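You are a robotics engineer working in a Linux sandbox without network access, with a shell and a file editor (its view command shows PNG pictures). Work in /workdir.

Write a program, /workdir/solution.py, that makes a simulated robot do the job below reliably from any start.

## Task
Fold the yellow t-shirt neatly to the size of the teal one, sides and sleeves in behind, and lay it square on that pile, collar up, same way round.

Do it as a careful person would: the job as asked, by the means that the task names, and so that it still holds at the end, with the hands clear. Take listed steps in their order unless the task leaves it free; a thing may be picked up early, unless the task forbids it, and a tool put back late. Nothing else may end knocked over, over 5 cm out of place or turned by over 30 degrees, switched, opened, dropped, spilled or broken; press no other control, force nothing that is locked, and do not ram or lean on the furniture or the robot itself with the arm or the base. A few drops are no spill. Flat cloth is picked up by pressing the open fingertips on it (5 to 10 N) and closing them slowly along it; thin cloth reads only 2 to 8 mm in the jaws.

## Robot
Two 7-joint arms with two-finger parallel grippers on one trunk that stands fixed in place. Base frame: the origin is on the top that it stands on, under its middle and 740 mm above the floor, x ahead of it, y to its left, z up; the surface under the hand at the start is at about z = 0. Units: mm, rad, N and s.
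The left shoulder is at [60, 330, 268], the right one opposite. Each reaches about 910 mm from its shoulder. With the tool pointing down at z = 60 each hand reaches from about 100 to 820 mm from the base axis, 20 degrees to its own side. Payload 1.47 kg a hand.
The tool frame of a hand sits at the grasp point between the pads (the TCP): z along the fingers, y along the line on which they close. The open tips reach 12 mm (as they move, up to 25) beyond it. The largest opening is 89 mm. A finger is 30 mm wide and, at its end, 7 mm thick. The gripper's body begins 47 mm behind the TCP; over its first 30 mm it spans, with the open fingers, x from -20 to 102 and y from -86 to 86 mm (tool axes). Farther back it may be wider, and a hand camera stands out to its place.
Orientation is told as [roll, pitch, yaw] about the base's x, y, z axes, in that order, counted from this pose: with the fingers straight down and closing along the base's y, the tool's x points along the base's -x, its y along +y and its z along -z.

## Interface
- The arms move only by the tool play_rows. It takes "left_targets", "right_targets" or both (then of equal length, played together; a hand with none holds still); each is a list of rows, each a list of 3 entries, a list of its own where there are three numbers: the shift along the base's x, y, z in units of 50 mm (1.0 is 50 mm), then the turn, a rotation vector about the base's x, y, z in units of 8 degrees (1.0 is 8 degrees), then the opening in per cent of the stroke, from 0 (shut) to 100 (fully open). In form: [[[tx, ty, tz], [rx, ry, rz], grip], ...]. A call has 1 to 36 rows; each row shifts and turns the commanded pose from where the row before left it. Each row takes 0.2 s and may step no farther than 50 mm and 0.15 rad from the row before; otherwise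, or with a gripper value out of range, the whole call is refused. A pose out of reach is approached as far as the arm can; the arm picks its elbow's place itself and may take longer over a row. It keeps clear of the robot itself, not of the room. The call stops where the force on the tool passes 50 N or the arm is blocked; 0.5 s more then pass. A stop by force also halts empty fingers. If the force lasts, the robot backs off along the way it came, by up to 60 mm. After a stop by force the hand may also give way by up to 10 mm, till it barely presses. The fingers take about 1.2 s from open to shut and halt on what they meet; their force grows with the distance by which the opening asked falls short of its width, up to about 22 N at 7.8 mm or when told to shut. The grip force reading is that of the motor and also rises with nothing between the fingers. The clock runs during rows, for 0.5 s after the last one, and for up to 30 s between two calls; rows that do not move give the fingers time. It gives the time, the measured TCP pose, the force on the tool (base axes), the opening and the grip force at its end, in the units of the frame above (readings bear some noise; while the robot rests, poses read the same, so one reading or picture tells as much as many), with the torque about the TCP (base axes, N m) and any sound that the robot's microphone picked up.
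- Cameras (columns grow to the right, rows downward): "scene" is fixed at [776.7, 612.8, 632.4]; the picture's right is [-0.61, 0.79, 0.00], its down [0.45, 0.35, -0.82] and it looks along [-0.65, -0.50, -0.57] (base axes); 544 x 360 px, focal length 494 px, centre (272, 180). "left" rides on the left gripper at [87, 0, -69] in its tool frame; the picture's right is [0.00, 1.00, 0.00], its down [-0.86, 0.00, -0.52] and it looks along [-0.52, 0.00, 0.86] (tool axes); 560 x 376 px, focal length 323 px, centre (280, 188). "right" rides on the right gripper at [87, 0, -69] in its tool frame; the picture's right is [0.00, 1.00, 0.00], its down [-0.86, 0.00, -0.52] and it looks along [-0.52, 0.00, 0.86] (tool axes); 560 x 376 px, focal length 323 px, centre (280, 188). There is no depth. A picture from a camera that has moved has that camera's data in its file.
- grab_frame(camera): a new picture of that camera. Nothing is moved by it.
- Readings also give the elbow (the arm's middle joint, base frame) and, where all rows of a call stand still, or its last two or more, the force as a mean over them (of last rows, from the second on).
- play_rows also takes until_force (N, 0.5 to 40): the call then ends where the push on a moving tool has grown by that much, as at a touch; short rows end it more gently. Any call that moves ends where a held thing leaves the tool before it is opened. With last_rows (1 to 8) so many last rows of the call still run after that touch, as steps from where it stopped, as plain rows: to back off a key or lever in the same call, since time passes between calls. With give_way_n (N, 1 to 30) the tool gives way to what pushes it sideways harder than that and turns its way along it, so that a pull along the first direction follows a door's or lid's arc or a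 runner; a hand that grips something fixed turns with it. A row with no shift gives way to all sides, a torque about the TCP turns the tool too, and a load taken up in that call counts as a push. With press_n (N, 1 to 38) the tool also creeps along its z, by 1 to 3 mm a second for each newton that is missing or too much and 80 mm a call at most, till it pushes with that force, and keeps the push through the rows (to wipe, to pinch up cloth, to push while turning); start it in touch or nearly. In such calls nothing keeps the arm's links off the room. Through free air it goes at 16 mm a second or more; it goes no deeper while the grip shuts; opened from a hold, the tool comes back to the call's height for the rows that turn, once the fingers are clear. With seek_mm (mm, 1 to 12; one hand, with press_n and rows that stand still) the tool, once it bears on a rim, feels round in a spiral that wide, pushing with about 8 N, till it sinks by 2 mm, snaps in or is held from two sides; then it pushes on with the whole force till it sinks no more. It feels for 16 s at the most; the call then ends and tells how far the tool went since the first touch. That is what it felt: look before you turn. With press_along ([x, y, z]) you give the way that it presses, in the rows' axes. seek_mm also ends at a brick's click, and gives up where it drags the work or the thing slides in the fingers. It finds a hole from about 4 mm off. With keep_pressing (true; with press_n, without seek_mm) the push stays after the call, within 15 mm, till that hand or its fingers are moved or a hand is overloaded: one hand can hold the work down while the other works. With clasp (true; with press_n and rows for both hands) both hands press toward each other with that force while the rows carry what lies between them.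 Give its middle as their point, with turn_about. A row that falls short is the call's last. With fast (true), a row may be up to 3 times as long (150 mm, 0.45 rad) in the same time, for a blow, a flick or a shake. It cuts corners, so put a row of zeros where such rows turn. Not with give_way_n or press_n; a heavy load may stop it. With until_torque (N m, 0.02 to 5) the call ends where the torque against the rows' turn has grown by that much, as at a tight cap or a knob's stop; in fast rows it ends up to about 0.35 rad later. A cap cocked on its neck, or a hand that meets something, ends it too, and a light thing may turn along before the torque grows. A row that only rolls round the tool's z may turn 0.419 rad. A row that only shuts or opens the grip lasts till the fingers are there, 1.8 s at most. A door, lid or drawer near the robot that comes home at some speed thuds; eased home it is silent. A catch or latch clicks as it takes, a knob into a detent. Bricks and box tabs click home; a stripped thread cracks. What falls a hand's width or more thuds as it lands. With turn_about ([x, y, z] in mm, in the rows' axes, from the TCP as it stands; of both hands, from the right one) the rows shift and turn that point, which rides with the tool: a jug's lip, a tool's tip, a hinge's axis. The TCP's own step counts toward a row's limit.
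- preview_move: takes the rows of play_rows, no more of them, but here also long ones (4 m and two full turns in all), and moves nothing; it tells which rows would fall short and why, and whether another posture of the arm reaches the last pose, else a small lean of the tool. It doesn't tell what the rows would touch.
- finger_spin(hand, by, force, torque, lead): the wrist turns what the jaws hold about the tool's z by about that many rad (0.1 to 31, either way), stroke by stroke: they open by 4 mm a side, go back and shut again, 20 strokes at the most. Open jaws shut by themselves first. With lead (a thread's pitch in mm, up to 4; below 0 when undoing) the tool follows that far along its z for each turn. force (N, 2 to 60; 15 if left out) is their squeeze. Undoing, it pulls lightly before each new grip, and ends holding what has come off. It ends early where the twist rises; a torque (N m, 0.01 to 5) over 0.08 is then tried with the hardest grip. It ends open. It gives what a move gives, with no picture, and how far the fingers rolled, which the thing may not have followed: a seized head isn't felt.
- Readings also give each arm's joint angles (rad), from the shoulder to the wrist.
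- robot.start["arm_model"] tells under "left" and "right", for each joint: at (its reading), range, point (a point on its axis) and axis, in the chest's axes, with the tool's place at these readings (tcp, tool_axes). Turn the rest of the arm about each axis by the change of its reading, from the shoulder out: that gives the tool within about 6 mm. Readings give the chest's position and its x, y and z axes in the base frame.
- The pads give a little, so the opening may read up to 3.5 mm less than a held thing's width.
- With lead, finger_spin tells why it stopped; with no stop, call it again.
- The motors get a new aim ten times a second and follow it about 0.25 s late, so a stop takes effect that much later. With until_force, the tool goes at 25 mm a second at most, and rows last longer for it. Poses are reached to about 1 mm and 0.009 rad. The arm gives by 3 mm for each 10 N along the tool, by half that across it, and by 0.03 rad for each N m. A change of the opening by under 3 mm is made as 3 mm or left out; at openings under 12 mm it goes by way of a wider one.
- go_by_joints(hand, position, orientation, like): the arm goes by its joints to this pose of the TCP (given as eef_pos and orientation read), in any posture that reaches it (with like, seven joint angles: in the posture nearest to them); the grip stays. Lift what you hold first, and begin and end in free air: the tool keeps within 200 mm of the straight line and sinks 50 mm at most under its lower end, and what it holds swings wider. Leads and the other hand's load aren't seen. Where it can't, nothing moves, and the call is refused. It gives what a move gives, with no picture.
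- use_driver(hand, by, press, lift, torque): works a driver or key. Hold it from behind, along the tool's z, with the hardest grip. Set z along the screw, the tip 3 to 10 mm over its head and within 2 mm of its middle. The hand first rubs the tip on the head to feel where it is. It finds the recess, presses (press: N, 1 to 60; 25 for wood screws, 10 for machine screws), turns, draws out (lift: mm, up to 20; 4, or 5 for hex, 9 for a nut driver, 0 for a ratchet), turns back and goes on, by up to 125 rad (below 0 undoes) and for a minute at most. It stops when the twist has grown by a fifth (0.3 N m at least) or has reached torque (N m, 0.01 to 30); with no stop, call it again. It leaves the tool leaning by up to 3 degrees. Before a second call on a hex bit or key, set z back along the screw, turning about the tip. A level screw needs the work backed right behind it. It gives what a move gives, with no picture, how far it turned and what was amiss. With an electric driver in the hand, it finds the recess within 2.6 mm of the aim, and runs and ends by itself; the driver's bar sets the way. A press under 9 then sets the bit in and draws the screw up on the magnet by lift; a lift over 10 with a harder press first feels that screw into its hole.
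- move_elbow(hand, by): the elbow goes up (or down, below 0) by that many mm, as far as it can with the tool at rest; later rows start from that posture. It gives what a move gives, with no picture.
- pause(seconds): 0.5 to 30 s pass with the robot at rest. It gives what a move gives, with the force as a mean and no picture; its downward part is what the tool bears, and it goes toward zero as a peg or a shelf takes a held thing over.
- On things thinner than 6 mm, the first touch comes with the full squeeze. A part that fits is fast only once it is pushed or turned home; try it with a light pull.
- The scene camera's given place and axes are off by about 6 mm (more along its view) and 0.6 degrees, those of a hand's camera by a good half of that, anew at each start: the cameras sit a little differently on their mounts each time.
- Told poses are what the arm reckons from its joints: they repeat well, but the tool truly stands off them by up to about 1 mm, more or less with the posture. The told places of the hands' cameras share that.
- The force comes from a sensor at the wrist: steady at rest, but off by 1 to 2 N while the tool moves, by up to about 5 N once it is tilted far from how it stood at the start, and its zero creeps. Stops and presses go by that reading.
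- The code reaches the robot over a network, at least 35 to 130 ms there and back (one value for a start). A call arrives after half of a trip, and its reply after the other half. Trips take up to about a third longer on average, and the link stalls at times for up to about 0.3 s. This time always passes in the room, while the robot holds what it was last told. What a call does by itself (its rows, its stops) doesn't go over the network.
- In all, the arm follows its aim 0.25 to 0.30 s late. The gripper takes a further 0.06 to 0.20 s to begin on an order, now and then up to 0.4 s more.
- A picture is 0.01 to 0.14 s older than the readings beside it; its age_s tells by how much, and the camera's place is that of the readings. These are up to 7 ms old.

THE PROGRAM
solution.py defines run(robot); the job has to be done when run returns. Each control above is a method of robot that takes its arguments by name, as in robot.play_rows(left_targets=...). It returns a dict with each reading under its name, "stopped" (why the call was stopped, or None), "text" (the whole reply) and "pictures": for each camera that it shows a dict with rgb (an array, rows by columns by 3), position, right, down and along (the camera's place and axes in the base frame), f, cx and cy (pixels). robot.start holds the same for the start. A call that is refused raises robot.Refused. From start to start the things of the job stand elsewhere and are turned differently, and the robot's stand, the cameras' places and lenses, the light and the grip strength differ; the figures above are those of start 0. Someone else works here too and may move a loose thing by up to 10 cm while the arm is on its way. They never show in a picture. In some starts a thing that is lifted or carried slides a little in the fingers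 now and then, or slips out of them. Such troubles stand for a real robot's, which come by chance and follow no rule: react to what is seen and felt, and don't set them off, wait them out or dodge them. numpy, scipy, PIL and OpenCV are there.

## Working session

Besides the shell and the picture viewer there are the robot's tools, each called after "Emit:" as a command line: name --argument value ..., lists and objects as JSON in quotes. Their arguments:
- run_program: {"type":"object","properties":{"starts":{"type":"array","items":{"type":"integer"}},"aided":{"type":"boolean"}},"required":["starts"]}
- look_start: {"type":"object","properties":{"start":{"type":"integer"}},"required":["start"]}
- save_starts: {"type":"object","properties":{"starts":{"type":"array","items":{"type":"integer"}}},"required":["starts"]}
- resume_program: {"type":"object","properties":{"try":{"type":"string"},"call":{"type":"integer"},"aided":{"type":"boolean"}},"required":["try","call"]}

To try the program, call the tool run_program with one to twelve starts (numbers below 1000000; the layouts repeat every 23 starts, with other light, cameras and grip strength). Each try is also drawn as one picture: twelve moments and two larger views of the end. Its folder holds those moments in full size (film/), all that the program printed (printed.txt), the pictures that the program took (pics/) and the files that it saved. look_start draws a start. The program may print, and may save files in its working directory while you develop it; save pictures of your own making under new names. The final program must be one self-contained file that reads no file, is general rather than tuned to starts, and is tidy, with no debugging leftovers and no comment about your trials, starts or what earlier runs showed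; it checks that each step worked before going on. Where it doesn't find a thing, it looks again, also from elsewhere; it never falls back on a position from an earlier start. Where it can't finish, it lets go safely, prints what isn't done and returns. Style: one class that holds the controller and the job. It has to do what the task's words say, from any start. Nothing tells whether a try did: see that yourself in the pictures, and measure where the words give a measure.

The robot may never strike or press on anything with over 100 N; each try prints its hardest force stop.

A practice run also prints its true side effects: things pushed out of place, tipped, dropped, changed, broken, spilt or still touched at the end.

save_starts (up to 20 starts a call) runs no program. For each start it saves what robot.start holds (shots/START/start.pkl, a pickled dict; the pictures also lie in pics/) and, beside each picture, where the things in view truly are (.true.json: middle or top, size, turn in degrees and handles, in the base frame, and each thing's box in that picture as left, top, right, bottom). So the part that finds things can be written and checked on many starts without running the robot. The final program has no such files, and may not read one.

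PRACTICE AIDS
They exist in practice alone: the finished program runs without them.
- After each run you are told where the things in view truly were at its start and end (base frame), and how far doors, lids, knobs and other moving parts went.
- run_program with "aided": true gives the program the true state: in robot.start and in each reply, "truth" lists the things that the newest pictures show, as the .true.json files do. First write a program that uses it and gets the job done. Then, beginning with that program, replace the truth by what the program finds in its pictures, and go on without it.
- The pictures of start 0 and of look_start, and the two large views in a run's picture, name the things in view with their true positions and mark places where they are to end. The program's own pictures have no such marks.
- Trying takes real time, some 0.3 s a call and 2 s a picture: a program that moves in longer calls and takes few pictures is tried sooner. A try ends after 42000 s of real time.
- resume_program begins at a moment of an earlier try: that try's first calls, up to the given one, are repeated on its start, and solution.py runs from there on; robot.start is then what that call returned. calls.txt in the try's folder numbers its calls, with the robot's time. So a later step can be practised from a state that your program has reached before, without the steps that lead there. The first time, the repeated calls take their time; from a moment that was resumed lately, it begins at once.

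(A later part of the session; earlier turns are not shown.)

View /tmp/s.png

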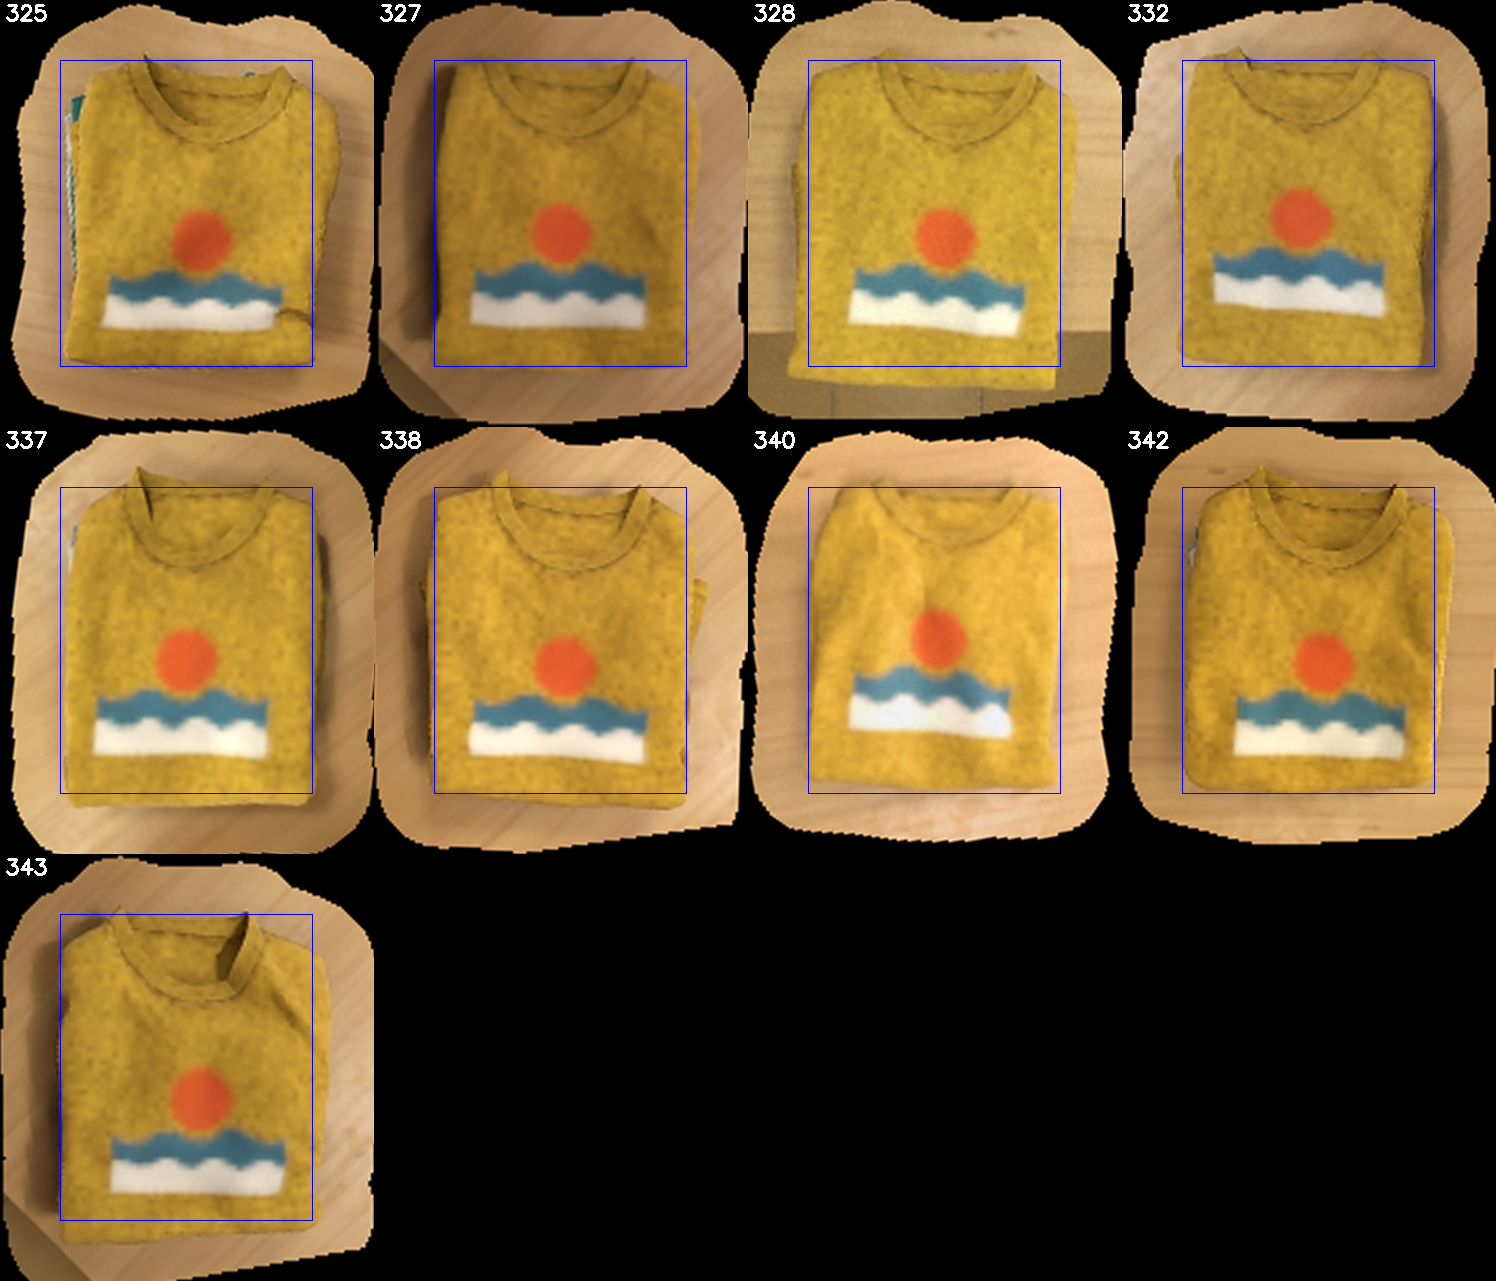

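```bash
cd /workdir && awk '/NOTE 7 spread/,/NOTE 16/' runs/017_start334/log.txt | cut -c1-260 | grep -v "joints " | head -120
```

```text
NOTE 7 spread score=1256.0 hems=[1.0, 1.0] sleeves=[0.0, 0.0] front=0.0 misfit=6.23 ends=[(162.52+141.35j), (163.9-138.94j)] at (566+43j) -175
  #199 [6450|339.0] flip/take/take n=24 L[151, 156, 99] F[0, 0, 0] w34.0/0 R[427, 209, 100] F[0, 0, 0] w42.0/0
  #202 [6496|343.2] flip/take/take n=5 L[156, 156, 30] F[0, 0, 0] w34.0/0 R[426, 206, 29] F[0, 0, 2] w42.0/0
  #203 [6531|344.6] flip/take/take/pinch/press n=4 L[156, 155, 27] F[0, 0, 6] w34.5/0 R[426, 206, 28] F[0, -1, 6] w42.5/2
  #204 [6603|346.8] fold_side/flip/take/take/pinch n=8 L[158, 142, 28] F[-1, 2, 12] w2.5/21 R[428, 191, 29] F[0, 2, 7] w3.2/8
  took {'left': ((-2-4j), 196, 20), 'right': ((-6-1j), 655, 28)}
  #205 [6702|349.4] step/fold_side/flip n=10 L[166, 54, 35] F[0, 0, 0] w2.5/21 R[442, 51, 33] F[0, 0, 2] w2.8/7
  #207 [6785|351.1] flip/release/release n=2 L[166, 54, 35] F[0, 0, 0] w30.5/0 R[442, 50, 32] F[0, 0, 0] w30.0/0
  #208 [6827|352.9] flip/release/release n=5 L[169, 23, 110] F[0, 0, 0] w30.5/0 R[445, 11, 107] F[0, 0, 0] w30.0/0
  #211 [6845|357.4] top_shirt/top_shirt/fly n=18 L[281, 453, 353] F[0, -1, 0] w88.8/0 R[259, -568, 325] F[0, 0, 0] w88.8/0
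  pile (285+454j) yaw 50 size (187+228j) true None white None found True
  #214 [6859|361.5] inspect/look/fly n=16 L[314, 48, 522] F[0, 0, -1] w88.8/0 R[259, -568, 323] F[0, 0, 0] w88.8/0
  #217 [6875|365.4] inspect/look/fly n=7 L[457, -146, 523] F[0, 0, -1] w88.8/0 R[260, -567, 323] F[0, 0, 0] w88.8/0
  #220 [6895|370.7] inspect/inspect/park n=22 L[259, 567, 323] F[0, 0, 0] w88.8/0
NOTE 8 fold had=[1.0] folds=[1.0] misfit=9.58 box=[343.28, 443.12] at (564+43j) -175
  #223 [6931|379.4] flip/take/take n=23 L[471, -181, 100] F[0, -1, 0] w42.5/0 R[178, -149, 99] F[0, 0, 0] w34.0/0
  #226 [6956|381.8] flip/take/take n=5 L[468, -186, 29] F[0, 0, 0] w42.5/0 R[180, -148, 30] F[0, 0, 0] w34.0/0
  #227 [7026|383.7] flip/take/take/pinch/press n=4 L[469, -188, 26] F[0, 0, 7] w42.5/1 R[180, -146, 26] F[-1, 1, 6] w34.8/1
  #228 [7107|385.9] fold_side/flip/take/take/pinch n=8 L[467, -171, 27] F[0, -1, 8] w3.5/21 R[179, -134, 27] F[0, 0, 6] w2.8/21
  took {'left': ((4-0j), 658, 28), 'right': ((-0+0j), 217, 20)}
  #229 [7198|388.7] step/fold_side/flip n=11 L[448, 34, 33] F[-1, -2, 4] w3.5/22 R[168, -47, 35] F[0, 0, 1] w2.8/21
  #231 [7287|391.1] flip/release/release n=2 L[447, 34, 34] F[0, 0, 0] w29.5/0 R[168, -47, 35] F[0, 0, 0] w29.5/0
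  #232 [7333|392.9] flip/release/release n=5 L[444, 75, 106] F[0, 0, 0] w29.5/0 R[165, -16, 109] F[0, 0, 0] w29.5/0
  #235 [7349|398.2] top_shirt/top_shirt/fly n=19 L[282, 452, 352] F[0, -1, 0] w88.8/0 R[260, -567, 324] F[0, 0, 0] w88.8/0
  pile (286+454j) yaw 50 size (187+228j) true None white None found True
  #238 [7364|403.7] inspect/look/fly n=19 L[260, 568, 324] F[0, 0, 0] w88.8/0 R[315, -57, 522] F[0, 0, 0] w88.8/0
  #241 [7374|406.8] inspect/look/fly n=7 L[260, 568, 324] F[0, -1, 0] w88.8/0 R[490, 104, 523] F[0, 0, 0] w88.8/0
  #244 [7391|412.9] inspect/inspect/park n=22 R[260, -566, 323] F[0, 0, 0] w88.8/0
NOTE 9 fold had=[1.0, -1.0] folds=[1.0, -1.0] misfit=12.64 box=[188.08, 440.05] at (564+88j) -168
NOTE 10 hitch the fold is out of reach 
  #246 [7401|417.0] let_go/let_go n=3 L[259, 568, 324] F[0, -1, 0] w45.2/0 R[259, -567, 324] F[0, 0, 0] w45.2/0
  #247 [7405|418.2] let_go/let_go n=3 L[259, 568, 324] F[0, -1, 0] w45.2/0 R[259, -567, 324] F[0, 0, 0] w45.2/0
  #249 [7411|420.4] top_shirt/top_shirt/fly n=7 L[282, 452, 352] F[0, -1, 0] w88.8/0 R[259, -568, 324] F[0, 0, 0] w88.8/0
  pile (286+454j) yaw 50 size (187+228j) true None white None found True
  #252 [7428|424.6] inspect/look/fly n=16 L[311, 76, 353] F[0, 0, -1] w88.8/0 R[259, -567, 324] F[0, 0, 0] w88.8/0
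  #255 [7435|426.4] inspect/look/fly n=4 L[213, 56, 352] F[1, 0, -1] w88.8/0 R[259, -567, 324] F[0, 0, 0] w88.8/0
  #258 [7456|431.9] inspect/inspect/park n=19 L[260, 566, 324] F[0, -1, 0] w88.8/0
NOTE 11 fold had=[1.0, -1.0, 0.0] folds=[1.0, -1.0] misfit=13.08 box=[189.21, 441.13] at (558+92j) -168
NOTE 12 hitch the fold is out of reach 
  #259 [7463|434.0] let_go/let_go n=3 L[260, 566, 324] F[0, -1, 0] w44.5/0 R[259, -567, 324] F[0, 0, 0] w44.8/0
  #260 [7468|435.2] let_go/let_go n=3 L[260, 566, 324] F[0, -1, 0] w44.5/0 R[259, -567, 324] F[0, 0, 0] w44.8/0
  #262 [7477|437.5] top_shirt/top_shirt/fly n=7 L[282, 452, 353] F[0, -1, 0] w88.8/0 R[259, -568, 324] F[0, 0, 0] w88.8/0
  pile (285+454j) yaw 50 size (187+228j) true None white None found True
  #265 [7492|441.7] inspect/look/fly n=16 L[306, 79, 352] F[0, 0, -1] w88.8/0 R[259, -568, 324] F[0, 0, 0] w88.8/0
  #268 [7503|444.2] inspect/look/fly n=4 L[411, 34, 353] F[0, 0, -1] w88.8/0 R[259, -568, 324] F[0, 0, 0] w88.8/0
  #271 [7516|447.1] inspect/look/fly n=10 L[202, 68, 352] F[1, 0, -1] w88.8/0 R[259, -568, 324] F[0, 0, 0] w88.8/0
  #274 [7539|452.6] inspect/inspect/park n=22 L[259, 568, 324] F[0, -1, 0] w88.8/0
NOTE 13 fold had=[1.0, -1.0, 0.0] folds=[1.0, -1.0] misfit=12.82 box=[188.54, 440.93] at (558+90j) -168
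NOTE 14 hitch the fold is out of reach 
  #276 [7552|455.9] let_go/let_go n=3 L[259, 568, 324] F[0, -1, 0] w45.2/0 R[259, -568, 324] F[0, 0, 0] w45.2/0
  #277 [7557|457.1] let_go/let_go n=3 L[259, 568, 324] F[0, -1, 0] w45.2/0 R[259, -568, 324] F[0, 0, 0] w45.2/0
  #279 [7565|459.2] top_shirt/top_shirt/fly n=7 L[282, 452, 353] F[0, -1, 0] w88.8/0 R[259, -568, 324] F[0, 0, 0] w88.8/0
  pile (285+455j) yaw 50 size (187+228j) true None white None found True
  #282 [7583|463.5] inspect/look/fly n=16 L[306, 77, 352] F[0, 0, -1] w88.8/0 R[259, -568, 324] F[0, 0, 0] w88.8/0
  #285 [7592|465.9] inspect/look/fly n=7 L[447, 30, 353] F[0, 0, -1] w88.8/0 R[259, -568, 324] F[0, 0, 0] w88.8/0
  #288 [7601|468.8] inspect/look/fly n=10 L[202, 66, 351] F[1, 0, -1] w88.8/0 R[259, -568, 324] F[0, 0, 0] w88.8/0
  #291 [7620|474.3] inspect/inspect/park n=22 L[260, 568, 325] F[0, -1, 0] w88.8/0
NOTE 15 fold had=[1.0, -1.0, 0.0] folds=[1.0, -1.0] misfit=12.9 box=[189.67, 440.81] at (559+90j) -168
  #293 [7628|476.5] top_shirt/top_shirt/fly n=7 L[281, 452, 353] F[0, -1, 0] w88.8/0 R[259, -568, 324] F[0, 0, 0] w88.8/0
  pile (286+454j) yaw 50 size (187+228j) true None white None found True
  #296 [7643|481.4] inspect/look/fly n=16 L[308, 78, 522] F[1, 0, -1] w88.8/0 R[259, -568, 324] F[0, 0, 0] w88.8/0
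  #299 [7660|486.2] inspect/inspect/park n=19 L[258, 568, 323] F[0, 0, 0] w88.8/0
NOTE 16 spread score=-900.0 hems=[0.0, 0.0] sleeves=[0.0, 0.0] front=0.0 misfit=inf ends=[] at (546+154j) -168
```

```bash
cd /workdir && python3 - <<'E'
import cv2,numpy as np
ims=[cv2.imread(f'runs/017_start{s}/note{n:02d}.png') for s,n in [(334,7),(334,8),(334,9),(327,7),(327,8),(327,9)]]
ims=[cv2.resize(i,None,fx=.8,fy=.8,interpolation=cv2.INTER_AREA) for i in ims]
cv2.imwrite('/tmp/s.png',np.vstack([np.hstack(ims[:3]),np.hstack(ims[3:])]))
E
ls sim; sed -n 1,200p sim/ideal.py | head -150
```

```text
cloth.py
ideal.py
jit.py
mock.py
"""Mock without cloth physics: each pick-and-place gives its ideal result. Tests planning and job logic only."""
import mock, numpy as np, sys, cv2
from mock import HANDS
Base = mock.Mock
class Ideal(Base):
    miss = 0.0
    def __init__(s, *a, miss=0.0, noise=1.0, **k):
        s.grip = {}; s.top = 0; s.loaded = False; s.miss = miss; s.noise = noise; s.ops = ''; s.real = 0
        Base.__init__(s, *a, **k); s.c.step = lambda: None; s.awake = 0
        c = s.c; s.Z = c.X[:, 0] + 1j * c.X[:, 1]; s.H = c.X[:, 2].copy(); s.M = c.uv[:, 0] + 1j * c.uv[:, 1]; c.X[:, :2] += 1e5
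    def under(s, h, tip): return []
    def tip(s, h): t = s.p[h] + s.R[h][:, 2] * 24; return complex(*t[:2]), t[2]
    def tick(s, kw):
        old = (complex(*s.pile), s.pyaw); w0 = dict(s.w); stop = Base.tick(s, kw); s.awake = 0
        if s.loaded: s.Z = (s.Z - old[0]) * np.exp(1j * (s.pyaw - old[1])) + complex(*s.pile)
        elif old[0] != complex(*s.pile) and 'bump' not in s.warn:
            d = (s.Z - complex(*s.pile)) / np.exp(1j * s.pyaw)
            if ((abs(d.real) < 88) & (abs(d.imag) < 108)).any(): s.warn.append('bump')
        for h in HANDS:
            at, z = s.tip(h)
            if h not in s.grip and kw.get('press_n') and w0[h] > 0 == s.w[h] and np.abs(s.Z - at).min() < 18 and s.rng.random() >= s.miss:
                near = np.nonzero(np.abs(s.Z - at) < 45)[0]; k = near[np.argmax(np.abs(s.M[near] - 230j))]
                s.grip[h] = (at, k); s.top = 0; s.path = []
        if s.grip:
            s.top = max([s.top] + [s.tip(h)[1] for h in s.grip]); s.path.append(np.mean([s.tip(h)[0] for h in s.grip]))
            if len(s.grip) == 2 and s.top > 330:
                (a, i), (b, j) = s.grip['left'], s.grip['right']; d = s.p['left'] - s.p['right']
                F = max(np.linalg.norm(d) - abs(s.M[i] - s.M[j]) + 45, 0) * .35; d /= np.linalg.norm(d); s.force['left'] -= d * F; s.force['right'] += d * F
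            if any(s.g[h] > 10 for h in s.grip): s.settle(); s.grip = {}
        return stop
    def settle(s):
        n = lambda k: k * s.noise * complex(*s.rng.normal(0, 1, 2))
        a = np.array([g[0] for g in s.grip.values()]); K = [g[1] for g in s.grip.values()]; b = np.array([s.tip(h)[0] for h in s.grip])
        if s.top < 45: s.ops += 'x'; return
        P = np.array(s.path); far = np.nonzero(np.abs(P - P[-1]) > 60)[0]; way = P[-1] - P[far[-1]] if len(far) else 1; way /= abs(way); s.loaded = False
        if s.top < 190:
            s.ops += 'f'; m = (a + b) / 2; out = (a - b).mean(); line = m[1] - m[0] if len(m) == 2 else 1j * out; line /= abs(line); line *= -np.sign((out / line).imag) * -1
            w = (s.Z - m[0] - n(3)) / line; k = w.imag > 0; t = s.H.max(); s.Z = np.where(k, s.Z - 2j * w.imag * line, s.Z); s.H = np.where(k, 2 * t + 2 - s.H, s.H); s.H = 2 + (s.H - 2) * min(1, 20 / s.H.max())
        elif len(K) == 2 and s.top < 330:
            s.ops += 'S'; w = (s.Z - a.mean()) / (a[0] - a[1]) * abs(a[0] - a[1]); s.Z = b.mean() + n(3) + w.conj() * (b[0] - b[1]) / abs(b[0] - b[1]); s.H = 44 + s.H.max() - s.H; s.loaded = True
        elif len(K) == 1:
            s.ops += 'd'; ax = s.M[K[0]] - s.M.mean(); w = (s.M - s.M[K[0]]) / (ax / abs(ax)); w = -np.abs(w) * .95 + 1j * w.imag * .33 * s.rng.choice([-1, 1])
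            s.Z = b[0] + way * (w + 22); s.H = 4 + s.rng.uniform(0, 8, len(w))
        else:
            s.ops += 'L'; m = s.M[K]; w = (s.M - m.mean()) / (m[0] - m[1]) * abs(m[0] - m[1]); line = (b[0] - b[1]) / abs(b[0] - b[1]); fwd = np.sign((way / line).imag)
            v = w.imag * np.sign(w.imag.mean()); over = (v < 0) * s.rng.choice([-1, 1]) * 2.5
            s.Z = b.mean() + line * (w.real - 1j * fwd * (np.abs(v) - 15)) * np.exp(.02j * n(1).real) + n(4); s.H = 5 + over
    def reply(s, stop):
        r = Base.reply(s, stop)
        for h in s.grip: r[h + '_gripper_width'] = 3.0
        return r
    def shown(s, f, *a):
        c = s.c; c.X[:, 0], c.X[:, 1], c.X[:, 2] = s.Z.real, s.Z.imag, s.H
        try: return f(s, *a)
        finally: c.X[:, :2] += 1e5
    def render(s, *a): return s.shown(Base.render, *a)
    def verdict(s):
        ok, v = s.shown(Base.verdict); v['ops'] = s.ops; s.warn = [w for w in s.warn if w != 'joints']; return ok, v
mock.Mock = Ideal
if __name__ == '__main__':
    from multiprocessing import Pool
    cv2.setNumThreads(1); kw = eval('dict(' + (sys.argv[2] if len(sys.argv) > 2 else '') + ')'); kw['film'] = False
    with Pool(2) as p:
        for line in p.imap_unordered(mock._one, [(s, kw) for s in eval(sys.argv[1])]): print(line, flush=True)
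```

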